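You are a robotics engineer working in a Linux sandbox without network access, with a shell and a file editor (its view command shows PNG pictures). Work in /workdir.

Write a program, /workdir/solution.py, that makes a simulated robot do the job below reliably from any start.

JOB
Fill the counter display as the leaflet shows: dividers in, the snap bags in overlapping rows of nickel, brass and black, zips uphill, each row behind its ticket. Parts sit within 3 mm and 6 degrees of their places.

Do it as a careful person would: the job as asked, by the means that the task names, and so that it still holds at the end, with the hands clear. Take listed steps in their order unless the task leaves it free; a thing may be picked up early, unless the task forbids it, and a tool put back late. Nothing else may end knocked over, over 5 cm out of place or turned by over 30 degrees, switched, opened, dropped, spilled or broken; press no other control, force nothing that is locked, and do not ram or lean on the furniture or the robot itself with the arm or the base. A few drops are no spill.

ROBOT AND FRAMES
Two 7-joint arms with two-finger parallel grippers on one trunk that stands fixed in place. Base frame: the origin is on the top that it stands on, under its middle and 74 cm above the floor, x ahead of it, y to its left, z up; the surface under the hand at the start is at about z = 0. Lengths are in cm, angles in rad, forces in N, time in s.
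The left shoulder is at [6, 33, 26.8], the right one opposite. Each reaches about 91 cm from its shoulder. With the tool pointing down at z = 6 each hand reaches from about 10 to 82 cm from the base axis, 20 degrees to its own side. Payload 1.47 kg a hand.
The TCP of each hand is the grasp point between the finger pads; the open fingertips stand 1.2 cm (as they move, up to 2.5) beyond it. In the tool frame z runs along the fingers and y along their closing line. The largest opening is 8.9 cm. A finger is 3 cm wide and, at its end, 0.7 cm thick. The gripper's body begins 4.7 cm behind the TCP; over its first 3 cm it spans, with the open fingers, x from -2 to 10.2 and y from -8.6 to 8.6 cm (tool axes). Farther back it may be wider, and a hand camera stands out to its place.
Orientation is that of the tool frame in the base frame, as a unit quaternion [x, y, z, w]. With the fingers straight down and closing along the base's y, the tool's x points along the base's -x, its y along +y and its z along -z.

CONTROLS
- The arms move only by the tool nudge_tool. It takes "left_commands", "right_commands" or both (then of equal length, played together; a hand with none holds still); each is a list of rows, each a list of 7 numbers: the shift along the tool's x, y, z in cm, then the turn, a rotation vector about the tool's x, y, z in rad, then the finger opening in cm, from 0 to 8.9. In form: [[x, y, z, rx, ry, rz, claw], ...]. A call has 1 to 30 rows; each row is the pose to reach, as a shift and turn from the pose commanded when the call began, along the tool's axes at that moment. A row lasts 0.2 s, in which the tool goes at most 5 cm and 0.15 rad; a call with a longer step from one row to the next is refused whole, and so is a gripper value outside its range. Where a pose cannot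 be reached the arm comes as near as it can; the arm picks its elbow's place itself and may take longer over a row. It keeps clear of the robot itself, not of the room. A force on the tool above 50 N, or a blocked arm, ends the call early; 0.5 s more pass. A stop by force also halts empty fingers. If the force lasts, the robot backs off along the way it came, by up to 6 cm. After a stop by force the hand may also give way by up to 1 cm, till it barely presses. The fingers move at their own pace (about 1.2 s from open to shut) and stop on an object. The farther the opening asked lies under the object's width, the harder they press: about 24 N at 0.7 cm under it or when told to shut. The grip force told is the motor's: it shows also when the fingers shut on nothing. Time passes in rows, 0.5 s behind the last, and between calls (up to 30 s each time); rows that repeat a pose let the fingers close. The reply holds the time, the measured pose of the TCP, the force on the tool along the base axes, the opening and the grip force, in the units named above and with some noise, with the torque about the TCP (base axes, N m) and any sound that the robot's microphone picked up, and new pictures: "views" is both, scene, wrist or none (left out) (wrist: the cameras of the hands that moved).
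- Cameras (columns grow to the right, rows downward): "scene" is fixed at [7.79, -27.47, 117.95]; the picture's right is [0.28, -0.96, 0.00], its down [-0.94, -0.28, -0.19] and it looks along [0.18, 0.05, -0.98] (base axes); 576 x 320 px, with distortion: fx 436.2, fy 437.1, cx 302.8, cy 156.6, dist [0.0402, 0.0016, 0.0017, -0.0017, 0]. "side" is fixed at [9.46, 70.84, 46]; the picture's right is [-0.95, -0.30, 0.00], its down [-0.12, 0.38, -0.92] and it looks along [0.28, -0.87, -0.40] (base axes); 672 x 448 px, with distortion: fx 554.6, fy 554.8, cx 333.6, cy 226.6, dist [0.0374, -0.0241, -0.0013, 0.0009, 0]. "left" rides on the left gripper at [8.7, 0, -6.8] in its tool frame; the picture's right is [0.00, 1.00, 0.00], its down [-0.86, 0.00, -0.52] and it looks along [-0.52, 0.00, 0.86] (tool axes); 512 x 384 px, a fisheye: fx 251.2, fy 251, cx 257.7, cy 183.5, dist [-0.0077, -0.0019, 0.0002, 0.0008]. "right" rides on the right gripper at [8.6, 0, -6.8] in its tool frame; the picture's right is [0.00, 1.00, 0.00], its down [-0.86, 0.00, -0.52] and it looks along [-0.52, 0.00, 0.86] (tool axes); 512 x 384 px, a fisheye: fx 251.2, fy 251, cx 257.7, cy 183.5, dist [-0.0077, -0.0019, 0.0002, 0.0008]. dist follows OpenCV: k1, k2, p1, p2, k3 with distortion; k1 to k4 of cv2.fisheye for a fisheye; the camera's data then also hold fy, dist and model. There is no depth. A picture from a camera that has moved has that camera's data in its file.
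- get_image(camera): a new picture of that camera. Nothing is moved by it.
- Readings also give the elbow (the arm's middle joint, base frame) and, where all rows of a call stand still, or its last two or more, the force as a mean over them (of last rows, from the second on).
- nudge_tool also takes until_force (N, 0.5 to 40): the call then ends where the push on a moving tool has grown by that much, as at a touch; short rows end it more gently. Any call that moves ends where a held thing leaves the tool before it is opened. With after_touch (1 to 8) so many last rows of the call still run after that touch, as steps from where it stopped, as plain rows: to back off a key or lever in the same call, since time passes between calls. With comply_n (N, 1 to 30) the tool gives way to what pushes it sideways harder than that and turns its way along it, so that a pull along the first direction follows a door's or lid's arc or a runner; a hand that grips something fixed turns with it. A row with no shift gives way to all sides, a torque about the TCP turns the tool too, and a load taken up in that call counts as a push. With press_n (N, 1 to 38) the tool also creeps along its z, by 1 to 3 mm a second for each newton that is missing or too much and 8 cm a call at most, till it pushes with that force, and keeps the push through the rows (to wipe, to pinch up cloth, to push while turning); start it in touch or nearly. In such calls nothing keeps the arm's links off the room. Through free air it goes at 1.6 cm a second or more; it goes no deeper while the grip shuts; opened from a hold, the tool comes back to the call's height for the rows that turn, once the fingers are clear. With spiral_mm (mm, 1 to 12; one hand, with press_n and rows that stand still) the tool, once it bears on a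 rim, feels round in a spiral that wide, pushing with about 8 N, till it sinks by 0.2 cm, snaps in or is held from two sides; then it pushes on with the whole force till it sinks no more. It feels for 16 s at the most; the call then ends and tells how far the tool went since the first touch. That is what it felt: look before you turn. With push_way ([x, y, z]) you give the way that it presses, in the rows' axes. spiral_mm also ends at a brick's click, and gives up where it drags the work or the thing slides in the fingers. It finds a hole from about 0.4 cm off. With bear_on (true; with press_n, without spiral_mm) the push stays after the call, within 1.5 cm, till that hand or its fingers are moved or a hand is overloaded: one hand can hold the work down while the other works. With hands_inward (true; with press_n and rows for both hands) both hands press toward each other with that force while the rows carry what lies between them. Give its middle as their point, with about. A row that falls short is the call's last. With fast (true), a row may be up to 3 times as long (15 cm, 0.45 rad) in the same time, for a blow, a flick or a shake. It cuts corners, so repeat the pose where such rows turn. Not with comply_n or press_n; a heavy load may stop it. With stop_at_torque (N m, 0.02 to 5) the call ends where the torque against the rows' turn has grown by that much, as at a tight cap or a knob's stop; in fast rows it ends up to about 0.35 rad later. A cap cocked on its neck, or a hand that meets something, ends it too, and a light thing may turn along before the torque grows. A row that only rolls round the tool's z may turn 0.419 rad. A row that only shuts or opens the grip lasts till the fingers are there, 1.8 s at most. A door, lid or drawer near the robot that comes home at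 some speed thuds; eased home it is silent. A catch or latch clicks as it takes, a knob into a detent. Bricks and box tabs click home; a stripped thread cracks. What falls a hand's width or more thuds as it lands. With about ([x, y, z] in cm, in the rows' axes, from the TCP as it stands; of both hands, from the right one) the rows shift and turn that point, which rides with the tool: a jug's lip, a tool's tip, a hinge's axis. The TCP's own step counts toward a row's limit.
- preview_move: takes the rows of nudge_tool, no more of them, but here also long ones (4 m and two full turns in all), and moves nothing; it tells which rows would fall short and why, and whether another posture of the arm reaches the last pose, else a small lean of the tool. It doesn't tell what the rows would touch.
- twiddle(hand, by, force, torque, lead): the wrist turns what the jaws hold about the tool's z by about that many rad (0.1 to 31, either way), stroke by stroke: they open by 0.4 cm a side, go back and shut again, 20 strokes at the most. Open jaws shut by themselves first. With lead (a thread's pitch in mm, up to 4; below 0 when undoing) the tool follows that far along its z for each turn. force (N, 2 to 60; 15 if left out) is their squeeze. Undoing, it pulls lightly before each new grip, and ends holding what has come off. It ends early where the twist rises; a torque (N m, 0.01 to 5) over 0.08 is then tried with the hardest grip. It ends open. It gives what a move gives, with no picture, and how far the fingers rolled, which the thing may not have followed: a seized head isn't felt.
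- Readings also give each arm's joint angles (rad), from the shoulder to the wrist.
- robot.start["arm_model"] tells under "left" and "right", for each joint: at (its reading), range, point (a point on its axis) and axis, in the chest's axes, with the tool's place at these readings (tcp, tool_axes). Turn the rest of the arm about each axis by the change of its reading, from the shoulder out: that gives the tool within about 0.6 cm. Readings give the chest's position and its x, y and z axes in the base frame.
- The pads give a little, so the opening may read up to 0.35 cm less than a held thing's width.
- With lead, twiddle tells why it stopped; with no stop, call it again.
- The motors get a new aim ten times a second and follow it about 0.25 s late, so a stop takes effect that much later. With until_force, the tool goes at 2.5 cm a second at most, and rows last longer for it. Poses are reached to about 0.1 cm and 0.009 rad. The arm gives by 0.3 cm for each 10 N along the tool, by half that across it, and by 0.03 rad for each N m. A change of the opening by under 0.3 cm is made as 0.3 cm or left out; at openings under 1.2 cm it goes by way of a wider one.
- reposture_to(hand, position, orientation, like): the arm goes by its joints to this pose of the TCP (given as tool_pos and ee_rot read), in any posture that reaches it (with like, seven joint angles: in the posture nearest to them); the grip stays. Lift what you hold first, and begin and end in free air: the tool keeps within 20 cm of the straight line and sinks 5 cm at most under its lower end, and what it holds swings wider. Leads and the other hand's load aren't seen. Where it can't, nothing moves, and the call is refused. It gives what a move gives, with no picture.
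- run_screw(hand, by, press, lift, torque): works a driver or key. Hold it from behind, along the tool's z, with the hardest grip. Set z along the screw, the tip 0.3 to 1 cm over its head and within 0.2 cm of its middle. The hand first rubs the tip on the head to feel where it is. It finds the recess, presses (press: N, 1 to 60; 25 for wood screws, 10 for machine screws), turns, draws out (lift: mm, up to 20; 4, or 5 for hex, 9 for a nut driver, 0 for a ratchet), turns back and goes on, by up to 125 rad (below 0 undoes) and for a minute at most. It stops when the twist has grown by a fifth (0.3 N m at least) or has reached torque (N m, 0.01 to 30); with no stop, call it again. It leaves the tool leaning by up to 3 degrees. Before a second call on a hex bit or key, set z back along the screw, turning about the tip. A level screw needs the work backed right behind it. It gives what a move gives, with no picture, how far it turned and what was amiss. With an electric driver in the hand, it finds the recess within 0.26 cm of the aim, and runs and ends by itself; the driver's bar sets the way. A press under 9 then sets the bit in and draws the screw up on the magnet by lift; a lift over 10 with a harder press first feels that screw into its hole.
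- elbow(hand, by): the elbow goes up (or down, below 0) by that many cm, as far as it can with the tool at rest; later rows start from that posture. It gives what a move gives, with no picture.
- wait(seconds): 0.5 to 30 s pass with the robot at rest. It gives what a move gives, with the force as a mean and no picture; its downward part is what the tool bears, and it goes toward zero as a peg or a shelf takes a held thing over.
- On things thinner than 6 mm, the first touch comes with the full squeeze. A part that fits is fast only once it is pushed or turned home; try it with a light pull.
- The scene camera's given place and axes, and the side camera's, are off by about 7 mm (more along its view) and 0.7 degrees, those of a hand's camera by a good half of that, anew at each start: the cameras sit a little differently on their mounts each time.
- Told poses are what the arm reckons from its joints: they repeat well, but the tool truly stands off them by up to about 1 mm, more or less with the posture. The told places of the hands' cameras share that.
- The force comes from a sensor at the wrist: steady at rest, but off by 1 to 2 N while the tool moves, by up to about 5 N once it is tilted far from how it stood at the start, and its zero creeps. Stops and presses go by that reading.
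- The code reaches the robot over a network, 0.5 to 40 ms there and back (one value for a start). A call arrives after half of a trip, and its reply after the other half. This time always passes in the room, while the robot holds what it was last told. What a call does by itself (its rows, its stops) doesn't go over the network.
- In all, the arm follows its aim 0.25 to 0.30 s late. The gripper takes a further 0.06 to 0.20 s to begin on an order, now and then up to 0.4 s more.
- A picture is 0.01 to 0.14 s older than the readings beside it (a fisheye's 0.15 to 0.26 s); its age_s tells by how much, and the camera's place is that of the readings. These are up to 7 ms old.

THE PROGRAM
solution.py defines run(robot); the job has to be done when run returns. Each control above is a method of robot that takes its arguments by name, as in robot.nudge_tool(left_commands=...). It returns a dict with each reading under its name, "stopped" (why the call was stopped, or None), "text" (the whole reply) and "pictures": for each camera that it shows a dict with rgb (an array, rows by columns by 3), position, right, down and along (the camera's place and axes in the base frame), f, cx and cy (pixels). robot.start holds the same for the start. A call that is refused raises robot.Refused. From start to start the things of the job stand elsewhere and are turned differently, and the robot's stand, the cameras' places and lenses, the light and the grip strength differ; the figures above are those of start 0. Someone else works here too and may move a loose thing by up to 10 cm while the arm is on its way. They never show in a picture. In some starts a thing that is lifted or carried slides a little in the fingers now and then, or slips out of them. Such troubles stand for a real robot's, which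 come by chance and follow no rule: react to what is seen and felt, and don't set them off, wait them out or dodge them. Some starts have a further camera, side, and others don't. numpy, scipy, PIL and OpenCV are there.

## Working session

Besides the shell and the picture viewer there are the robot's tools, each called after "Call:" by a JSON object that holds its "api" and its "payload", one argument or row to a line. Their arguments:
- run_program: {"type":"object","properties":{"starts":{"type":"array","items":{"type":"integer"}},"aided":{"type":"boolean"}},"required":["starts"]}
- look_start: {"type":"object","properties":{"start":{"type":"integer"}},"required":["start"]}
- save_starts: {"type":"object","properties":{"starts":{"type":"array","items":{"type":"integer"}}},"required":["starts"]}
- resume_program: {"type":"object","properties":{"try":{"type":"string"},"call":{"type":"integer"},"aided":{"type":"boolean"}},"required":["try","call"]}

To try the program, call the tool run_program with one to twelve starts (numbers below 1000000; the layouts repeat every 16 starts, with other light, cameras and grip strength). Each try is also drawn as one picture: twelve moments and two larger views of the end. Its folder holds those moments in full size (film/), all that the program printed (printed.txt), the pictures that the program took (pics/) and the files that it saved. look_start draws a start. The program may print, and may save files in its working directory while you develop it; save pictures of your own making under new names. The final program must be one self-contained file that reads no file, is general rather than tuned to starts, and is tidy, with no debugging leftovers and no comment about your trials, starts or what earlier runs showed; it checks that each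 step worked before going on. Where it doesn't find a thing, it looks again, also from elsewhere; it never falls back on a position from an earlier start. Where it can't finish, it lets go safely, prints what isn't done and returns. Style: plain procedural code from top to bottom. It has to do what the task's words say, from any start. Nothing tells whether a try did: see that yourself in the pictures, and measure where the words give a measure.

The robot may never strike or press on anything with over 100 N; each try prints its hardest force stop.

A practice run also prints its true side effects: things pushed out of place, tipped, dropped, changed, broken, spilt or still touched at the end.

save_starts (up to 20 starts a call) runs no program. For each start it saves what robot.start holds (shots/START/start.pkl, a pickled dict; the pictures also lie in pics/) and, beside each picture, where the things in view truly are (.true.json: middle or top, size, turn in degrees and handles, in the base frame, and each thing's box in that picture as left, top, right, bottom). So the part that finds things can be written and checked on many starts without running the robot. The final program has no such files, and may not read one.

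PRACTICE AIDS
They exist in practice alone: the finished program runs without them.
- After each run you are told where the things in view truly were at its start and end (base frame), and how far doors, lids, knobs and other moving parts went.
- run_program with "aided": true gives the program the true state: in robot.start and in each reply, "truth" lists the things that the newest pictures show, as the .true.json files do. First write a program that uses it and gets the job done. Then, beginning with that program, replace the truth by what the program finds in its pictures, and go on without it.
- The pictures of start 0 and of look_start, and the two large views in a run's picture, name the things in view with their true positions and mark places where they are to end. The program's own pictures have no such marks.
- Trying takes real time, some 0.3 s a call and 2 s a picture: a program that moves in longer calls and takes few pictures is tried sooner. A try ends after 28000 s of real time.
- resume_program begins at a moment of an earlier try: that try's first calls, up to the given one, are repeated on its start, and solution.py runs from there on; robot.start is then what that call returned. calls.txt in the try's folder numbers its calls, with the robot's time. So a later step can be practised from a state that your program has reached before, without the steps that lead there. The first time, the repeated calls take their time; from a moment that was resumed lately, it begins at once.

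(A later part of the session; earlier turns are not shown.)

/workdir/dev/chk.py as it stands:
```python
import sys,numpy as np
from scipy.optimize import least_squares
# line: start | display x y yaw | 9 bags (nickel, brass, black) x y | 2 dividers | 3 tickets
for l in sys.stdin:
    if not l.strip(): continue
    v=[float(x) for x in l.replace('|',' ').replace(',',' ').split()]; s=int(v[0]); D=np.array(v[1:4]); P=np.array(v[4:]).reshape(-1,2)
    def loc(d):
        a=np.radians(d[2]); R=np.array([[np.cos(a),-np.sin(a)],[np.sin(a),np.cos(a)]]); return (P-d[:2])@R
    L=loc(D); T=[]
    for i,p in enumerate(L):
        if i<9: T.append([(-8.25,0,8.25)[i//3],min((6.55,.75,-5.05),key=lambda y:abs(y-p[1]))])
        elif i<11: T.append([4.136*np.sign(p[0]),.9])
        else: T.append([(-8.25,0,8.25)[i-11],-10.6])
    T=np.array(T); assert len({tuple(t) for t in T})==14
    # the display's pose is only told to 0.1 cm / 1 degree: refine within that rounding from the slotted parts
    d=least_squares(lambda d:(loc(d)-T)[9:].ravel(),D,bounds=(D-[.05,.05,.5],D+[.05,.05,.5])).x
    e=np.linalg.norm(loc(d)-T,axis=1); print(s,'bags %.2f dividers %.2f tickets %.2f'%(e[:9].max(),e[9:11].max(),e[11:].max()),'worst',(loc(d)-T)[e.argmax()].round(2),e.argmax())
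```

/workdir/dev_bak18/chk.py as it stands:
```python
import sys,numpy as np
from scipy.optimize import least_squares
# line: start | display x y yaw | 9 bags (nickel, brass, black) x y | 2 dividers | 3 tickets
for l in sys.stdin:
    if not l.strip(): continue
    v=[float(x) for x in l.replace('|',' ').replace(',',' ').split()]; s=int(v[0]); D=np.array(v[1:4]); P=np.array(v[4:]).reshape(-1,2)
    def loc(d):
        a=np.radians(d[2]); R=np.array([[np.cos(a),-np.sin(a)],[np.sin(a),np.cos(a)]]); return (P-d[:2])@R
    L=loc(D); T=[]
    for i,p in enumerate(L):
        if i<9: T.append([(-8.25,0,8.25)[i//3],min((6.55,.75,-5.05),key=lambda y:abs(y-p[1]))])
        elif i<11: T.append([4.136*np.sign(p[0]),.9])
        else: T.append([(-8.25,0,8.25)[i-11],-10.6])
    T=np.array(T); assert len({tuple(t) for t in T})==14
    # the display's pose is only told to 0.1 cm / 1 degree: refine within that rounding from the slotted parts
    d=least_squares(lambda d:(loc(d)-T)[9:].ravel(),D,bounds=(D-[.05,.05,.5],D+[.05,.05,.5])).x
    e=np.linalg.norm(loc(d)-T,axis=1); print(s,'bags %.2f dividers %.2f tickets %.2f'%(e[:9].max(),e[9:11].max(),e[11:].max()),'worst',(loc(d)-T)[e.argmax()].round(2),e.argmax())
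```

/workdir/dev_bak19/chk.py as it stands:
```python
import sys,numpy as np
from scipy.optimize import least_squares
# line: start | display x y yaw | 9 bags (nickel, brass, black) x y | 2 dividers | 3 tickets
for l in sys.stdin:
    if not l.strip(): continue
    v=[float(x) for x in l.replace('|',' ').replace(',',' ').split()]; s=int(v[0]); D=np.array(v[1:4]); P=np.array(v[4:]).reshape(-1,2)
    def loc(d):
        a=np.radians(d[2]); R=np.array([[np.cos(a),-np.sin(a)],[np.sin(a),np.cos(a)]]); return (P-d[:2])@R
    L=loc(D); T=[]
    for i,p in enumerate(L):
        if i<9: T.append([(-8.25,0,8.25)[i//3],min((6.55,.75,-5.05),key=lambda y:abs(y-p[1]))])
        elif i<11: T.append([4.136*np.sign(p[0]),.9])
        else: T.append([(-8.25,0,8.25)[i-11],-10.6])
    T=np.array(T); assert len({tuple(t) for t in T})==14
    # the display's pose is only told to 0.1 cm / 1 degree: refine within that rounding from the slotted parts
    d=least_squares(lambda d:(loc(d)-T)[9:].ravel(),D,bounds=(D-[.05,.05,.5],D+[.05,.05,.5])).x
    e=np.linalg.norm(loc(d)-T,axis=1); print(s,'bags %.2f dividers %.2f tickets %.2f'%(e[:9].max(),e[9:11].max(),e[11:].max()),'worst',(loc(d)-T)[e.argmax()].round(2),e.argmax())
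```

Call:
{"api": "run_program", "payload": {
  "starts": [268,271,276,277,278,279,281,282,283,286,289,290]
}}

```text
start 268: the program ran to its end; ended at 610 s after 454 calls; force stops 0; side effects: none; picture: runs/064_start268/film.png
truly, at the start (base frame, cm): counter display middle [39.0, -17.7, 2.3], turned 87.0 degrees; nickel snap bag middle [14.9, -10.9, 0.9], turned -65.0 degrees; nickel snap bag middle [35.8, 7.8, 0.9], turned -96.0 degrees; nickel snap bag middle [16.4, -59.0, 0.9], turned -111.0 degrees; brass snap bag middle [22.8, 18.9, 0.9], turned -68.0 degrees; brass snap bag middle [31.9, -0.1, 0.9], turned -84.0 degrees; brass snap bag middle [19.0, -31.6, 0.9], turned 68.0 degrees; black snap bag middle [17.5, 4.2, 0.9], turned -73.0 degrees; black snap bag middle [41.5, 16.9, 0.9], turned -64.0 degrees; black snap bag middle [23.6, -44.9, 0.9], turned -97.0 degrees; row divider middle [41.6, -49.3, 2.7], turned -6.0 degrees; row divider middle [45.2, -49.7, 2.7], turned -6.0 degrees; nickel ticket middle [33.5, -55.8, 2.2], turned -90.0 degrees; brass ticket middle [33.5, -40.2, 2.2], turned -90.0 degrees; black ticket middle [33.5, -48.0, 2.2], turned -90.0 degrees; white snap cap middle [27.8, -72.6, 0.9], turned -90.0 degrees
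truly, at the end (base frame, cm): counter display middle [38.6, -17.9, 2.3], turned 86.0 degrees; nickel snap bag middle [43.1, -26.5, 3.2], turned 86.0 degrees; nickel snap bag middle [31.5, -25.6, 3.2], turned 86.0 degrees; nickel snap bag middle [37.3, -26.1, 3.2], turned 86.0 degrees; brass snap bag middle [37.8, -17.9, 3.2], turned 86.0 degrees; brass snap bag middle [32.0, -17.5, 3.2], turned 86.0 degrees; brass snap bag middle [43.6, -18.2, 3.2], turned 86.0 degrees; black snap bag middle [38.3, -9.7, 3.2], turned 86.0 degrees; black snap bag middle [32.5, -9.3, 3.2], turned 86.0 degrees; black snap bag middle [44.1, -10.1, 3.2], turned 86.0 degrees; row divider middle [37.5, -22.0, 2.9], turned 86.0 degrees; row divider middle [38.0, -13.8, 2.9], turned 86.0 degrees; nickel ticket middle [48.5, -26.7, 2.4], turned 86.0 degrees; brass ticket middle [49.0, -18.6, 2.4], turned 86.0 degrees; black ticket middle [49.5, -10.4, 2.4], turned 86.0 degrees; cloth fence middle [14.5, 83.0, 0.5], turned -90.0 degrees

start 271: the program ran to its end; ended at 546 s after 432 calls; force stops 0; side effects: none; picture: runs/064_start271/film.png
truly, at the start (base frame, cm): counter display middle [36.6, -20.2, 2.3], turned 15.0 degrees; nickel snap bag middle [12.4, -10.8, 0.9], turned 56.0 degrees; nickel snap bag middle [46.9, 9.4, 0.9], turned -81.0 degrees; nickel snap bag middle [20.0, -57.3, 0.9], turned -75.0 degrees; brass snap bag middle [15.5, 16.8, 0.9], turned -96.0 degrees; brass snap bag middle [27.2, -1.1, 0.9], turned -80.0 degrees; brass snap bag middle [24.8, -41.4, 0.9], turned -89.0 degrees; black snap bag middle [15.0, 4.4, 0.9], turned -56.0 degrees; black snap bag middle [27.6, 16.0, 0.9], turned 121.0 degrees; black snap bag middle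 [19.6, -48.9, 0.9], turned -85.0 degrees; row divider middle [40.4, -47.5, 2.7], turned -6.0 degrees; row divider middle [44.0, -47.9, 2.7], turned -6.0 degrees; nickel ticket middle [33.5, -55.8, 2.2], turned -90.0 degrees; brass ticket middle [33.5, -40.2, 2.2], turned -90.0 degrees; black ticket middle [33.5, -48.0, 2.2], turned -90.0 degrees; counter display leaflet middle [65.8, -16.5, 13.3], turned -95.0 degrees
truly, at the end (base frame, cm): counter display middle [36.6, -20.1, 2.3], turned 14.0 degrees; nickel snap bag middle [28.4, -21.5, 3.2], turned 14.0 degrees; nickel snap bag middle [27.0, -15.8, 3.2], turned 14.0 degrees; nickel snap bag middle [29.8, -27.1, 3.2], turned 14.0 degrees; brass snap bag middle [35.0, -13.8, 3.2], turned 14.0 degrees; brass snap bag middle [36.3, -19.4, 3.2], turned 14.0 degrees; brass snap bag middle [37.8, -25.0, 3.2], turned 14.0 degrees; black snap bag middle [44.4, -17.3, 3.2], turned 14.0 degrees; black snap bag middle [42.9, -11.7, 3.2], turned 14.0 degrees; black snap bag middle [45.8, -23.0, 3.2], turned 14.0 degrees; row divider middle [32.3, -20.3, 2.9], turned 15.0 degrees; row divider middle [40.3, -18.2, 2.9], turned 15.0 degrees; nickel ticket middle [31.3, -32.3, 2.4], turned 15.0 degrees; brass ticket middle [39.2, -30.3, 2.4], turned 15.0 degrees; black ticket middle [47.2, -28.2, 2.4], turned 15.0 degrees; white snap cap middle [27.8, -72.6, 0.9], turned -90.0 degrees

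start 276: the program ran to its end; ended at 624 s after 464 calls; force stops 0; side effects: none; picture: runs/064_start276/film.png
truly, at the start (base frame, cm): counter display middle [27.5, -19.5, 2.3], turned 180.0 degrees; nickel snap bag middle [20.0, -1.9, 0.9], turned -87.0 degrees; nickel snap bag middle [37.9, 9.6, 0.9], turned -96.0 degrees; nickel snap bag middle [20.9, -57.5, 0.9], turned -82.0 degrees; brass snap bag middle [20.7, 20.1, 0.9], turned -74.0 degrees; brass snap bag middle [37.8, -2.3, 0.9], turned -75.0 degrees; brass snap bag middle [21.0, -37.5, 0.9], turned -63.0 degrees; black snap bag middle [13.1, 6.0, 0.9], turned -97.0 degrees; black snap bag middle [44.6, 19.2, 0.9], turned -77.0 degrees; black snap bag middle [17.5, -46.4, 0.9], turned -91.0 degrees; row divider middle [41.0, -46.3, 2.7], turned 11.0 degrees; row divider middle [44.6, -45.7, 2.7], turned 11.0 degrees; nickel ticket middle [32.6, -54.9, 2.2], turned -91.0 degrees; brass ticket middle [32.8, -39.3, 2.2], turned -91.0 degrees; black ticket middle [32.7, -47.1, 2.2], turned -91.0 degrees; counter display leaflet middle [61.8, -17.5, 13.3], turned -85.0 degrees
truly, at the end (base frame, cm): counter display middle [27.3, -19.4, 2.3], turned -180.0 degrees; nickel snap bag middle [35.5, -20.1, 3.2], turned -180.0 degrees; nickel snap bag middle [35.7, -25.9, 3.2], turned -180.0 degrees; nickel snap bag middle [35.6, -14.3, 3.2], turned -180.0 degrees; brass snap bag middle [27.4, -14.3, 3.2], turned -180.0 degrees; brass snap bag middle [27.3, -20.1, 3.2], turned -180.0 degrees; brass snap bag middle [27.4, -25.9, 3.2], turned -180.0 degrees; black snap bag middle [19.2, -20.2, 3.2], turned -180.0 degrees; black snap bag middle [19.1, -14.4, 3.2], turned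 -180.0 degrees; black snap bag middle [19.2, -26.0, 3.2], turned -180.0 degrees; row divider middle [31.4, -20.2, 2.9], turned 0.0 degrees; row divider middle [23.2, -20.3, 2.9], turned 0.0 degrees; nickel ticket middle [35.5, -8.8, 2.4], turned -180.0 degrees; brass ticket middle [27.3, -8.9, 2.4], turned -180.0 degrees; black ticket middle [19.0, -9.0, 2.4], turned -179.0 degrees; white snap cap middle [27.8, -72.6, 0.9], turned -90.0 degrees

start 277: the program ran to its end; ended at 625 s after 451 calls; force stops 0; side effects: none; picture: runs/064_start277/film.png
truly, at the start (base frame, cm): counter display middle [33.0, -19.9, 2.3], turned -89.0 degrees; nickel snap bag middle [16.9, -6.1, 0.9], turned 177.0 degrees; nickel snap bag middle [37.6, 9.1, 0.9], turned -104.0 degrees; nickel snap bag middle [17.0, -60.4, 0.9], turned 118.0 degrees; brass snap bag middle [10.6, 12.6, 0.9], turned -116.0 degrees; brass snap bag middle [36.9, -2.5, 0.9], turned -81.0 degrees; brass snap bag middle [20.4, -40.4, 0.9], turned -96.0 degrees; black snap bag middle [25.3, 11.5, 0.9], turned -88.0 degrees; black snap bag middle [24.8, 19.2, 0.9], turned -88.0 degrees; black snap bag middle [18.1, -50.8, 0.9], turned -73.0 degrees; row divider middle [40.1, -45.4, 2.7], turned 2.0 degrees; row divider middle [43.7, -45.3, 2.7], turned 2.0 degrees; nickel ticket middle [32.5, -57.6, 2.2], turned -93.0 degrees; brass ticket middle [33.2, -42.1, 2.2], turned -93.0 degrees; black ticket middle [32.8, -49.8, 2.2], turned -93.0 degrees; counter display leaflet middle [60.7, -26.7, 13.3], turned -83.0 degrees
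truly, at the end (base frame, cm): counter display middle [33.1, -19.9, 2.3], turned -90.0 degrees; nickel snap bag middle [33.8, -11.6, 3.2], turned -90.0 degrees; nickel snap bag middle [39.5, -11.6, 3.2], turned -90.0 degrees; nickel snap bag middle [28.0, -11.6, 3.2], turned -90.0 degrees; brass snap bag middle [33.8, -19.8, 3.2], turned -90.0 degrees; brass snap bag middle [39.6, -19.8, 3.2], turned -90.0 degrees; brass snap bag middle [28.0, -19.8, 3.2], turned -90.0 degrees; black snap bag middle [39.7, -28.0, 3.2], turned -90.0 degrees; black snap bag middle [33.8, -28.1, 3.2], turned -90.0 degrees; black snap bag middle [28.0, -28.1, 3.2], turned -90.0 degrees; row divider middle [33.9, -15.8, 2.9], turned 90.0 degrees; row divider middle [34.0, -24.0, 2.9], turned 90.0 degrees; nickel ticket middle [22.5, -11.7, 2.4], turned -90.0 degrees; brass ticket middle [22.6, -20.0, 2.4], turned -90.0 degrees; black ticket middle [22.6, -28.1, 2.4], turned -90.0 degrees; white snap cap middle [27.8, -72.6, 0.9], turned -90.0 degrees

start 278: the program ran to its end; ended at 694 s after 503 calls; force stops 0; side effects: none; picture: runs/064_start278/film.png
truly, at the start (base frame, cm): counter display middle [32.9, -18.0, 2.3], turned -89.0 degrees; nickel snap bag middle [12.1, -11.5, 0.9], turned -72.0 degrees; nickel snap bag middle [48.7, 1.6, 0.9], turned -103.0 degrees; nickel snap bag middle [16.7, -58.6, 0.9], turned -109.0 degrees; brass snap bag middle [12.7, 14.5, 0.9], turned 160.0 degrees; brass snap bag middle [36.4, 4.3, 0.9], turned -95.0 degrees; brass snap bag middle [17.5, -37.6, 0.9], turned 161.0 degrees; black snap bag middle [13.3, 3.2, 0.9], turned -85.0 degrees; black snap bag middle [28.0, 19.9, 0.9], turned -95.0 degrees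; black snap bag middle [17.0, -48.2, 0.9], turned -105.0 degrees; row divider middle [42.6, -48.2, 2.7], turned -12.0 degrees; row divider middle [46.1, -48.9, 2.7], turned -12.0 degrees; nickel ticket middle [32.4, -56.8, 2.2], turned -90.0 degrees; brass ticket middle [32.5, -41.2, 2.2], turned -90.0 degrees; black ticket middle [32.4, -49.0, 2.2], turned -90.0 degrees; counter display leaflet middle [63.5, -25.5, 13.3], turned -91.0 degrees
truly, at the end (base frame, cm): counter display middle [33.1, -18.1, 2.3], turned -89.0 degrees; nickel snap bag middle [33.7, -9.9, 3.2], turned -89.0 degrees; nickel snap bag middle [39.5, -9.7, 3.2], turned -89.0 degrees; nickel snap bag middle [27.9, -10.0, 3.2], turned -89.0 degrees; brass snap bag middle [33.8, -18.2, 3.2], turned -89.0 degrees; brass snap bag middle [39.6, -18.0, 3.2], turned -89.0 degrees; brass snap bag middle [28.0, -18.1, 3.2], turned -89.0 degrees; black snap bag middle [33.9, -26.1, 3.2], turned -89.0 degrees; black snap bag middle [39.7, -26.3, 3.2], turned -89.0 degrees; black snap bag middle [28.1, -26.4, 3.2], turned -89.0 degrees; row divider middle [34.1, -22.2, 2.9], turned 91.0 degrees; row divider middle [33.9, -14.0, 2.9], turned 91.0 degrees; nickel ticket middle [22.5, -10.1, 2.4], turned -89.0 degrees; brass ticket middle [22.6, -18.2, 2.4], turned -89.0 degrees; black ticket middle [22.7, -26.5, 2.4], turned -89.0 degrees; cloth fence middle [14.5, 83.0, 0.5], turned -90.0 degrees

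start 279: the program ran to its end; ended at 677 s after 498 calls; force stops 0; side effects: none; picture: runs/064_start279/film.png
truly, at the start (base frame, cm): counter display middle [31.5, -18.4, 2.3], turned -83.0 degrees; nickel snap bag middle [20.8, 0.6, 0.9], turned -92.0 degrees; nickel snap bag middle [38.6, 7.9, 0.9], turned -91.0 degrees; nickel snap bag middle [12.9, -48.0, 0.9], turned -82.0 degrees; brass snap bag middle [13.8, 17.1, 0.9], turned -112.0 degrees; brass snap bag middle [31.6, 0.6, 0.9], turned -97.0 degrees; brass snap bag middle [19.6, -39.0, 0.9], turned 96.0 degrees; black snap bag middle [19.6, 7.8, 0.9], turned -91.0 degrees; black snap bag middle [35.1, 15.1, 0.9], turned -92.0 degrees; black snap bag middle [23.8, -50.0, 0.9], turned -87.0 degrees; row divider middle [39.0, -48.0, 2.7], turned 0.0 degrees; row divider middle [42.6, -48.0, 2.7], turned 0.0 degrees; nickel ticket middle [33.5, -55.8, 2.2], turned -90.0 degrees; brass ticket middle [33.5, -40.2, 2.2], turned -90.0 degrees; black ticket middle [33.5, -48.0, 2.2], turned -90.0 degrees; counter display leaflet middle [57.1, -22.3, 13.3], turned -86.0 degrees
truly, at the end (base frame, cm): counter display middle [31.5, -18.4, 2.3], turned -84.0 degrees; nickel snap bag middle [31.3, -10.0, 3.2], turned -84.0 degrees; nickel snap bag middle [37.1, -9.4, 3.2], turned -84.0 degrees; nickel snap bag middle [25.5, -10.7, 3.2], turned -84.0 degrees; brass snap bag middle [32.2, -18.3, 3.2], turned -84.0 degrees; brass snap bag middle [38.0, -17.6, 3.2], turned -84.0 degrees; brass snap bag middle [26.5, -18.9, 3.2], turned -84.0 degrees; black snap bag middle [33.1, -26.4, 3.2], turned -84.0 degrees; black snap bag middle [38.9, -25.7, 3.2], turned -84.0 degrees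; black snap bag middle [27.4, -27.1, 3.2], turned -84.0 degrees; row divider middle [32.0, -14.2, 2.9], turned 96.0 degrees; row divider middle [32.9, -22.3, 2.9], turned 97.0 degrees; nickel ticket middle [20.1, -11.4, 2.4], turned -83.0 degrees; brass ticket middle [21.1, -19.6, 2.4], turned -84.0 degrees; black ticket middle [22.0, -27.7, 2.4], turned -84.0 degrees; white snap cap middle [27.8, -72.6, 0.9], turned -90.0 degrees

start 281: the program ran to its end; ended at 599 s after 421 calls; force stops 0; side effects: none; picture: runs/064_start281/film.png
truly, at the start (base frame, cm): counter display middle [33.8, -19.4, 2.3], turned -88.0 degrees; nickel snap bag middle [11.8, -4.8, 0.9], turned -49.0 degrees; nickel snap bag middle [49.4, 8.8, 0.9], turned -73.0 degrees; nickel snap bag middle [20.6, -57.8, 0.9], turned -113.0 degrees; brass snap bag middle [15.1, 17.6, 0.9], turned -49.0 degrees; brass snap bag middle [35.6, 4.7, 0.9], turned -67.0 degrees; brass snap bag middle [23.1, -39.5, 0.9], turned -99.0 degrees; black snap bag middle [19.9, 5.5, 0.9], turned -103.0 degrees; black snap bag middle [43.0, 18.4, 0.9], turned -89.0 degrees; black snap bag middle [17.5, -48.1, 0.9], turned -101.0 degrees; row divider middle [40.9, -45.8, 2.7], turned 4.0 degrees; row divider middle [44.5, -45.5, 2.7], turned 4.0 degrees; nickel ticket middle [34.0, -55.1, 2.2], turned -86.0 degrees; brass ticket middle [33.1, -39.6, 2.2], turned -86.0 degrees; black ticket middle [33.5, -47.3, 2.2], turned -86.0 degrees; counter display leaflet middle [60.5, -28.1, 13.3], turned -87.0 degrees
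truly, at the end (base frame, cm): counter display middle [33.8, -19.4, 2.3], turned -88.0 degrees; nickel snap bag middle [34.3, -11.2, 3.2], turned -88.0 degrees; nickel snap bag middle [40.1, -11.0, 3.2], turned -88.0 degrees; nickel snap bag middle [28.5, -11.3, 3.2], turned -88.0 degrees; brass snap bag middle [28.8, -19.5, 3.2], turned -88.0 degrees; brass snap bag middle [40.4, -19.1, 3.2], turned -88.0 degrees; brass snap bag middle [34.5, -19.3, 3.2], turned -88.0 degrees; black snap bag middle [40.7, -27.2, 3.2], turned -88.0 degrees; black snap bag middle [43.0, 18.4, 0.9], turned -89.0 degrees; black snap bag middle [34.9, -27.5, 3.2], turned -88.0 degrees; row divider middle [34.9, -23.5, 2.9], turned 92.0 degrees; row divider middle [34.5, -15.3, 2.9], turned 92.0 degrees; nickel ticket middle [34.0, -55.1, 2.2], turned -86.0 degrees; brass ticket middle [33.1, -39.6, 2.2], turned -86.0 degrees; black ticket middle [33.5, -47.3, 2.2], turned -86.0 degrees; cloth fence middle [14.5, 83.0, 0.5], turned -90.0 degrees
Not finished: no black bag can be found and brought to its place
Not in place: black bag, brass ticket, black ticket, nickel ticket

start 282: the program ran to its end; ended at 594 s after 450 calls; force stops 0; side effects: none; picture: runs/064_start282/film.png
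truly, at the start (base frame, cm): counter display middle [26.9, -20.4, 2.3], turned -96.0 degrees; nickel snap bag middle [22.5, -2.1, 0.9], turned 91.0 degrees; nickel snap bag middle [37.2, 8.6, 0.9], turned -94.0 degrees; nickel snap bag middle [21.1, -57.6, 0.9], turned -81.0 degrees; brass snap bag middle [22.9, 19.7, 0.9], turned -74.0 degrees; brass snap bag middle [33.7, -1.9, 0.9], turned -89.0 degrees; brass snap bag middle [19.4, -39.9, 0.9], turned -73.0 degrees; black snap bag middle [14.2, 7.4, 0.9], turned 121.0 degrees; black snap bag middle [48.8, 14.6, 0.9], turned -83.0 degrees; black snap bag middle [20.4, -50.1, 0.9], turned 89.0 degrees; row divider middle [41.3, -48.4, 2.7], turned -7.0 degrees; row divider middle [44.8, -48.8, 2.7], turned -7.0 degrees; nickel ticket middle [32.8, -55.4, 2.2], turned -94.0 degrees; brass ticket middle [33.9, -39.9, 2.2], turned -94.0 degrees; black ticket middle [33.4, -47.7, 2.2], turned -94.0 degrees; counter display leaflet middle [64.1, -21.8, 13.3], turned -94.0 degrees
truly, at the end (base frame, cm): counter display middle [26.7, -20.4, 2.3], turned -97.0 degrees; nickel snap bag middle [28.4, -12.2, 3.2], turned -97.0 degrees; nickel snap bag middle [34.2, -12.9, 3.2], turned -97.0 degrees; nickel snap bag middle [22.7, -11.6, 3.2], turned -97.0 degrees; brass snap bag middle [33.2, -21.1, 3.2], turned -97.0 degrees; brass snap bag middle [27.5, -20.4, 3.2], turned -97.0 degrees; brass snap bag middle [21.7, -19.7, 3.2], turned -97.0 degrees; black snap bag middle [20.8, -27.9, 3.2], turned -97.0 degrees; black snap bag middle [32.3, -29.3, 3.2], turned -97.0 degrees; black snap bag middle [26.5, -28.6, 3.2], turned -97.0 degrees; row divider middle [28.1, -16.4, 2.9], turned 83.0 degrees; row divider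 middle [27.2, -24.6, 2.9], turned 84.0 degrees; nickel ticket middle [17.3, -11.0, 2.4], turned -96.0 degrees; brass ticket middle [16.3, -19.2, 2.4], turned -97.0 degrees; black ticket middle [15.4, -27.3, 2.4], turned -97.0 degrees; cloth fence middle [14.5, 83.0, 0.5], turned -90.0 degrees

start 283: the program ran to its end; ended at 692 s after 500 calls; force stops 0; side effects: none; picture: runs/064_start283/film.png
truly, at the start (base frame, cm): counter display middle [27.3, -20.2, 2.3], turned -84.0 degrees; nickel snap bag middle [13.3, -1.1, 0.9], turned -80.0 degrees; nickel snap bag middle [37.7, 7.2, 0.9], turned -93.0 degrees; nickel snap bag middle [16.1, -58.6, 0.9], turned -84.0 degrees; brass snap bag middle [18.3, 18.3, 0.9], turned 33.0 degrees; brass snap bag middle [30.3, -0.9, 0.9], turned -78.0 degrees; brass snap bag middle [23.8, -39.4, 0.9], turned -100.0 degrees; black snap bag middle [22.5, 7.1, 0.9], turned -90.0 degrees; black snap bag middle [42.9, 18.4, 0.9], turned -57.0 degrees; black snap bag middle [13.6, -48.2, 0.9], turned -70.0 degrees; row divider middle [47.1, -49.2, 2.7], turned -7.0 degrees; row divider middle [50.7, -49.7, 2.7], turned -7.0 degrees; nickel ticket middle [38.5, -55.6, 2.2], turned -77.0 degrees; brass ticket middle [35.0, -40.4, 2.2], turned -77.0 degrees; black ticket middle [36.8, -48.0, 2.2], turned -77.0 degrees; white snap cap middle [27.8, -72.6, 0.9], turned -90.0 degrees
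truly, at the end (base frame, cm): counter display middle [27.1, -20.3, 2.3], turned -83.0 degrees; nickel snap bag middle [26.9, -12.0, 3.2], turned -83.0 degrees; nickel snap bag middle [32.6, -11.3, 3.2], turned -83.0 degrees; nickel snap bag middle [21.1, -12.7, 3.2], turned -83.0 degrees; brass snap bag middle [27.9, -20.1, 3.2], turned -83.0 degrees; brass snap bag middle [33.6, -19.5, 3.2], turned -83.0 degrees; brass snap bag middle [22.1, -20.9, 3.2], turned -83.0 degrees; black snap bag middle [28.8, -28.3, 3.2], turned -83.0 degrees; black snap bag middle [34.6, -27.6, 3.2], turned -83.0 degrees; black snap bag middle [23.1, -29.0, 3.2], turned -83.0 degrees; row divider middle [27.6, -16.1, 2.9], turned 97.0 degrees; row divider middle [28.5, -24.3, 2.9], turned 97.0 degrees; nickel ticket middle [15.7, -13.4, 2.4], turned -83.0 degrees; brass ticket middle [16.7, -21.5, 2.4], turned -83.0 degrees; black ticket middle [17.7, -29.7, 2.4], turned -83.0 degrees; white snap cap middle [27.8, -72.6, 0.9], turned -90.0 degrees

start 286: the program ran to its end; ended at 594 s after 441 calls; force stops 0; side effects: none; picture: runs/064_start286/film.png
truly, at the start (base frame, cm): counter display middle [29.9, -20.6, 2.3], turned -86.0 degrees; nickel snap bag middle [25.5, -0.7, 0.9], turned -37.0 degrees; nickel snap bag middle [36.8, 7.9, 0.9], turned -82.0 degrees; nickel snap bag middle [24.1, -58.1, 0.9], turned -108.0 degrees; brass snap bag middle [12.2, 5.5, 0.9], turned -70.0 degrees; brass snap bag middle [36.9, -2.2, 0.9], turned -81.0 degrees; brass snap bag middle [24.4, -40.1, 0.9], turned -84.0 degrees; black snap bag middle [24.8, 11.8, 0.9], turned -90.0 degrees; black snap bag middle [45.0, 19.4, 0.9], turned -87.0 degrees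; black snap bag middle [22.7, -49.0, 0.9], turned -99.0 degrees; row divider middle [41.4, -50.1, 2.7], turned -2.0 degrees; row divider middle [45.0, -50.2, 2.7], turned -2.0 degrees; nickel ticket middle [33.6, -55.6, 2.2], turned -95.0 degrees; brass ticket middle [34.9, -40.1, 2.2], turned -95.0 degrees; black ticket middle [34.3, -47.9, 2.2], turned -95.0 degrees; counter display leaflet middle [62.9, -18.2, 13.3], turned -80.0 degrees
truly, at the end (base frame, cm): counter display middle [29.9, -20.6, 2.3], turned -86.0 degrees; nickel snap bag middle [30.0, -12.2, 3.2], turned -86.0 degrees; nickel snap bag middle [35.8, -11.8, 3.2], turned -86.0 degrees; nickel snap bag middle [24.3, -12.8, 3.2], turned -86.0 degrees; brass snap bag middle [24.9, -21.0, 3.2], turned -86.0 degrees; brass snap bag middle [36.4, -20.1, 3.2], turned -86.0 degrees; brass snap bag middle [30.7, -20.5, 3.2], turned -86.0 degrees; black snap bag middle [31.3, -28.7, 3.2], turned -86.0 degrees; black snap bag middle [37.0, -28.2, 3.2], turned -86.0 degrees; black snap bag middle [25.5, -29.1, 3.2], turned -86.0 degrees; row divider middle [30.5, -16.4, 2.9], turned 94.0 degrees; row divider middle [31.1, -24.6, 2.9], turned 94.0 degrees; nickel ticket middle [18.8, -13.1, 2.4], turned -86.0 degrees; brass ticket middle [19.5, -21.3, 2.4], turned -86.0 degrees; black ticket middle [20.1, -29.6, 2.4], turned -85.0 degrees; white snap cap middle [27.8, -72.6, 0.9], turned -90.0 degrees

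start 289: the program ran to its end; ended at 585 s after 447 calls; force stops 0; side effects: none; picture: runs/064_start289/film.png
truly, at the start (base frame, cm): counter display middle [35.8, -19.7, 2.3], turned 19.0 degrees; nickel snap bag middle [19.0, 0.8, 0.9], turned -96.0 degrees; nickel snap bag middle [37.6, 8.6, 0.9], turned -88.0 degrees; nickel snap bag middle [18.9, -56.4, 0.9], turned -98.0 degrees; brass snap bag middle [16.8, 17.5, 0.9], turned -92.0 degrees; brass snap bag middle [40.4, 0.0, 0.9], turned -85.0 degrees; brass snap bag middle [22.0, -40.8, 0.9], turned -88.0 degrees; black snap bag middle [21.9, 10.2, 0.9], turned -87.0 degrees; black snap bag middle [36.7, 17.9, 0.9], turned -17.0 degrees; black snap bag middle [21.9, -47.7, 0.9], turned -91.0 degrees; row divider middle [45.9, -50.6, 2.7], turned -3.0 degrees; row divider middle [49.5, -50.8, 2.7], turned -3.0 degrees; nickel ticket middle [34.8, -56.0, 2.2], turned -84.0 degrees; brass ticket middle [33.0, -40.5, 2.2], turned -84.0 degrees; black ticket middle [33.9, -48.3, 2.2], turned -84.0 degrees; counter display leaflet middle [66.0, -19.9, 13.3], turned -86.0 degrees
truly, at the end (base frame, cm): counter display middle [35.8, -19.7, 2.3], turned 19.0 degrees; nickel snap bag middle [27.8, -21.7, 3.2], turned 19.0 degrees; nickel snap bag middle [25.9, -16.2, 3.2], turned 19.0 degrees; nickel snap bag middle [29.7, -27.2, 3.2], turned 19.0 degrees; brass snap bag middle [35.6, -19.0, 3.2], turned 19.0 degrees; brass snap bag middle [33.7, -13.5, 3.2], turned 19.0 degrees; brass snap bag middle [37.4, -24.4, 3.2], turned 19.0 degrees; black snap bag middle [41.4, -10.7, 3.2], turned 19.0 degrees; black snap bag middle [43.3, -16.3, 3.2], turned 19.0 degrees;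 black snap bag middle [45.1, -21.8, 3.2], turned 19.0 degrees; row divider middle [39.3, -17.4, 2.9], turned 19.0 degrees; row divider middle [31.6, -20.1, 2.9], turned 19.0 degrees; nickel ticket middle [31.5, -32.3, 2.4], turned 19.0 degrees; brass ticket middle [39.3, -29.6, 2.4], turned 19.0 degrees; black ticket middle [47.0, -26.9, 2.4], turned 19.0 degrees; cloth fence middle [14.5, 83.0, 0.5], turned -90.0 degrees

start 290: the program ran to its end; ended at 619 s after 438 calls; force stops 0; side effects: none; picture: runs/064_start290/film.png
truly, at the start (base frame, cm): counter display middle [35.9, -18.2, 2.3], turned -172.0 degrees; nickel snap bag middle [14.7, -9.3, 0.9], turned -113.0 degrees; nickel snap bag middle [47.1, 6.9, 0.9], turned -98.0 degrees; nickel snap bag middle [19.9, -57.7, 0.9], turned -78.0 degrees; brass snap bag middle [17.5, 16.5, 0.9], turned -103.0 degrees; brass snap bag middle [34.3, -0.7, 0.9], turned -91.0 degrees; brass snap bag middle [21.2, -36.8, 0.9], turned -84.0 degrees; black snap bag middle [18.6, 4.6, 0.9], turned -75.0 degrees; black snap bag middle [37.9, 16.5, 0.9], turned -123.0 degrees; black snap bag middle [22.2, -46.1, 0.9], turned -125.0 degrees; row divider middle [46.1, -48.2, 2.7], turned 31.0 degrees; row divider middle [49.2, -46.4, 2.7], turned 31.0 degrees; nickel ticket middle [33.9, -53.0, 2.2], turned -86.0 degrees; brass ticket middle [33.0, -37.4, 2.2], turned -86.0 degrees; black ticket middle [33.4, -45.2, 2.2], turned -86.0 degrees; counter display leaflet middle [64.1, -12.3, 13.3], turned -88.0 degrees
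truly, at the end (base frame, cm): counter display middle [35.7, -18.4, 2.3], turned -170.0 degrees; nickel snap bag middle [43.0, -12.0, 3.2], turned -170.0 degrees; nickel snap bag middle [44.9, -23.4, 3.2], turned -170.0 degrees; nickel snap bag middle [43.9, -17.7, 3.2], turned -170.0 degrees; brass snap bag middle [35.8, -19.1, 3.2], turned -170.0 degrees; brass snap bag middle [36.8, -24.8, 3.2], turned -170.0 degrees; brass snap bag middle [34.9, -13.4, 3.2], turned -170.0 degrees; black snap bag middle [27.7, -20.5, 3.2], turned -170.0 degrees; black snap bag middle [28.7, -26.2, 3.2], turned -170.0 degrees; black snap bag middle [26.8, -14.8, 3.2], turned -170.0 degrees; row divider middle [39.9, -18.5, 2.9], turned 10.0 degrees; row divider middle [31.8, -19.9, 2.9], turned 10.0 degrees; nickel ticket middle [42.0, -6.7, 2.4], turned -170.0 degrees; brass ticket middle [34.0, -8.0, 2.4], turned -171.0 degrees; black ticket middle [25.8, -9.4, 2.4], turned -170.0 degrees; cloth fence middle [14.5, 83.0, 0.5], turned -90.0 degrees
```

```bash
cd /workdir; python dev/chk.py <<'E'
268 38.6 -17.9 86|43.1 -26.5 31.5 -25.6 37.3 -26.1 37.8 -17.9 32.0 -17.5 43.6 -18.2 38.3 -9.7 32.5 -9.3 44.1 -10.1|37.5 -22.0 38.0 -13.8|48.5 -26.7 49.0 -18.6 49.5 -10.4
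271 36.6 -20.1 14|28.4 -21.5 27.0 -15.8 29.8 -27.1 35.0 -13.8 36.3 -19.4 37.8 -25.0 44.4 -17.3 42.9 -11.7 45.8 -23.0|32.3 -20.3 40.3 -18.2|31.3 -32.3 39.2 -30.3 47.2 -28.2
276 27.3 -19.4 -180|35.5 -20.1 35.7 -25.9 35.6 -14.3 27.4 -14.3 27.3 -20.1 27.4 -25.9 19.2 -20.2 19.1 -14.4 19.2 -26.0|31.4 -20.2 23.2 -20.3|35.5 -8.8 27.3 -8.9 19.0 -9.0
277 33.1 -19.9 -90|33.8 -11.6 39.5 -11.6 28.0 -11.6 33.8 -19.8 39.6 -19.8 28.0 -19.8 39.7 -28.0 33.8 -28.1 28.0 -28.1|33.9 -15.8 34.0 -24.0|22.5 -11.7 22.6 -20.0 22.6 -28.1
278 33.1 -18.1 -89|33.7 -9.9 39.5 -9.7 27.9 -10.0 33.8 -18.2 39.6 -18.0 28.0 -18.1 33.9 -26.1 39.7 -26.3 28.1 -26.4|34.1 -22.2 33.9 -14.0|22.5 -10.1 22.6 -18.2 22.7 -26.5
279 31.5 -18.4 -84|31.3 -10.0 37.1 -9.4 25.5 -10.7 32.2 -18.3 38.0 -17.6 26.5 -18.9 33.1 -26.4 38.9 -25.7 27.4 -27.1|32.0 -14.2 32.9 -22.3|20.1 -11.4 21.1 -19.6 22.0 -27.7
282 26.7 -20.4 -97|28.4 -12.2 34.2 -12.9 22.7 -11.6 33.2 -21.1 27.5 -20.4 21.7 -19.7 20.8 -27.9 32.3 -29.3 26.5 -28.6|28.1 -16.4 27.2 -24.6|17.3 -11.0 16.3 -19.2 15.4 -27.3
283 27.1 -20.3 -83|26.9 -12.0 32.6 -11.3 21.1 -12.7 27.9 -20.1 33.6 -19.5 22.1 -20.9 28.8 -28.3 34.6 -27.6 23.1 -29.0|27.6 -16.1 28.5 -24.3|15.7 -13.4 16.7 -21.5 17.7 -29.7
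286 29.9 -20.6 -86|30.0 -12.2 35.8 -11.8 24.3 -12.8 24.9 -21.0 36.4 -20.1 30.7 -20.5 31.3 -28.7 37.0 -28.2 25.5 -29.1|30.5 -16.4 31.1 -24.6|18.8 -13.1 19.5 -21.3 20.1 -29.6
289 35.8 -19.7 19|27.8 -21.7 25.9 -16.2 29.7 -27.2 35.6 -19.0 33.7 -13.5 37.4 -24.4 41.4 -10.7 43.3 -16.3 45.1 -21.8|39.3 -17.4 31.6 -20.1|31.5 -32.3 39.3 -29.6 47.0 -26.9
290 35.7 -18.4 -170|43.0 -12.0 44.9 -23.4 43.9 -17.7 35.8 -19.1 36.8 -24.8 34.9 -13.4 27.7 -20.5 28.7 -26.2 26.8 -14.8|39.9 -18.5 31.8 -19.9|42.0 -6.7 34.0 -8.0 25.8 -9.4
E
grep -l . runs/064_start*/printed.txt; tail -75 runs/064_start281/calls.txt | awk '{printf "%s ", $0; if (NR%4==0) print ""}'; ls runs/064_start281/pics/*.png | tail -40 | xargs -n1 basename | tr '\n' ' '; sed -n 95,135p dev/p5_job.py
```

```text
268 bags 0.17 dividers 0.11 tickets 0.17 worst [0.11 0.13] 11
271 bags 0.13 dividers 0.09 tickets 0.11 worst [-0.04 -0.12] 8
276 bags 0.14 dividers 0.13 tickets 0.10 worst [-0.11 -0.09] 3
277 bags 0.13 dividers 0.11 tickets 0.10 worst [-0.12 -0.07] 5
278 bags 0.28 dividers 0.10 tickets 0.11 worst [-0.25 -0.12] 6
279 bags 0.15 dividers 0.07 tickets 0.09 worst [-0.09 -0.12] 6
282 bags 0.12 dividers 0.04 tickets 0.15 worst [-0.07  0.13] 13
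283 bags 0.12 dividers 0.05 tickets 0.10 worst [-0.1  -0.06] 6
286 bags 0.13 dividers 0.06 tickets 0.13 worst [-0.09 -0.1 ] 7
289 bags 0.16 dividers 0.09 tickets 0.09 worst [-0.14 -0.08] 8
290 bags 0.10 dividers 0.12 tickets 0.13 worst [0.08 0.1 ] 11
runs/064_start281/printed.txt
347 503.3 s reposture_to 348 505.9 s reposture_to 349 506.9 s wait 350 506.9 s get_image 
351 508.9 s reposture_to 352 509.9 s wait 353 509.9 s get_image 354 511.6 s reposture_to 
355 512.7 s wait 356 512.7 s get_image 357 514.3 s reposture_to 358 515.3 s wait 
359 515.3 s get_image 360 518.8 s reposture_to 361 521.2 s reposture_to 362 522.3 s wait 
363 522.3 s get_image 364 524.1 s reposture_to 365 525.2 s wait 366 525.2 s get_image 
367 527.6 s reposture_to 368 529.8 s reposture_to 369 530.8 s wait 370 530.8 s get_image 
371 533.8 s reposture_to 372 535.1 s reposture_to 373 536.2 s wait 374 536.2 s get_image 
375 539.2 s reposture_to 376 540.2 s wait 377 540.3 s get_image 378 542.2 s reposture_to 
379 543.2 s wait 380 543.2 s get_image 381 545.0 s reposture_to 382 546.1 s wait 
383 546.1 s get_image 384 551.0 s reposture_to 385 552.5 s reposture_to 386 553.5 s wait 
387 553.6 s get_image 388 556.9 s reposture_to 389 557.9 s wait 390 558.0 s get_image 
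391 561.2 s reposture_to 392 564.2 s reposture_to 393 565.2 s wait 394 565.2 s get_image 
395 567.2 s reposture_to 396 568.3 s wait 397 568.3 s get_image 398 570.3 s reposture_to 
399 571.8 s reposture_to 400 572.8 s wait 401 572.9 s get_image 402 574.6 s reposture_to 
403 575.6 s wait 404 575.6 s get_image 405 579.5 s reposture_to 406 581.4 s reposture_to 
407 582.4 s wait 408 582.4 s get_image 409 584.3 s reposture_to 410 585.3 s wait 
411 585.3 s get_image 412 587.1 s reposture_to 413 588.1 s wait 414 588.1 s get_image 
415 590.6 s reposture_to 416 591.6 s wait 417 591.6 s get_image 418 593.5 s reposture_to 
419 594.5 s wait 420 594.6 s get_image 421 598.9 s reposture_to 305_right.png 308_right.png 315_right.png 324_right.png 331_right.png 335_right.png 340_right.png 350_right.png 356_right.png 359_right.png 364_right.png 367_right.png 371_right.png 375_right.png 378_right.png 383_right.png 386_right.png 390_right.png 394_right.png 397_right.png 400_right.png 404_right.png 408_right.png 411_right.png 415_right.png 419_right.png 422_right.png 426_right.png 429_right.png 433_right.png 436_right.png 440_right.png 443_right.png 448_right.png 451_right.png 455_right.png 458_right.png 461_right.png 464_right.png 467_right.png 
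def guesses(st, part, spot):
    """Likely places of a part: from the first pictures of the table, then from new ones.

    A spot close to the arm's base gets a part from close by, so that the wrist needn't flip on the way."""
    taken, base = solids_of(st['emptied']), st['arms'][st['main']]['base']
    found = [f for f in candidates(st, part, st['views'], st['display'][0], (36, ZONE), 24)
             if clearance(f[1][0] + Z, taken) > 0.8]
    note('guesses', part['name'], ['%.2f (%.0f,%.0f)' % (s, *p[0][:2]) for s, p in found[:5]])  #dbg
    yield from [level(pose) for kind, pose in st['emptied'] if kind['kind'] == part['kind'] == 'ticket'][-1:]
    outward = (part['kind'] == 'bag') * np.sign(apart(apply(st['display'], spot[0]), base) - 23) / 200
    found = [(score + outward * apart(pose[0], base) - 0.12 * (clearance(pose[0] + Z, st['stand'][:2]) < 8), pose)
             for score, pose in found[:3] if score > 0.7 * found[0][0]]
    yield from [pose for _, pose in sorted(found, key=lambda f: -f[0])] * 2
    for name, place in st['falls'][::-1]:
        if name == part['name']:
            for guess in (place, level(shifted(place, (st['display'][0] - place[0]) / 2)), level(st['display'])):
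                st['dropped'] = guess
                yield guess
    for offset in (*SWEEP, UNDER_POST - st['display'][0][:2]):
        for view in sweep(st, 34, [offset]):
            found = candidates(st, part, [view], view['camera'][0], 26, 12)
            note('sweep', offset, ['%.2f (%.0f,%.0f)' % (s, *p[0][:2]) for s, p in found[:5]])  #dbg
            yield from [pose for _, pose in found[:2]]


def refine(part, view, rough, edges):
    """A standing or lying part's exact pose near a rough one, or None if it isn't there."""
    if part['kind'] == 'bag':
        score, pose = fit_pile(view, part, rough, 0.9, 12)
        note('  pile %.2f' % score, pose[0], truth_error(part, pose))  #dbg
        return pose if score > 0.18 else None
    pose, share, count = fit([view], rough, part[edges], (6, 4, 2), (0.5, 0.5, 0.03, 0.002, 0.002, 0.05))
    note('  plate %.2f %d' % (share, count), pose[0], truth_error(part, pose))  #dbg
    least_share, least_count = (0.55, 3) if edges == 'top edges' else (0.7, 6)
    return chain(rough, level(chain(invert(rough), pose))) if share >= least_share and count >= least_count else None


def recognise(st, part, view, near):
    """The exact pose of such a part in a picture, near the given place if there are several, or None."""
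    found = candidates(st, part, [view], near, 16, 10)
```

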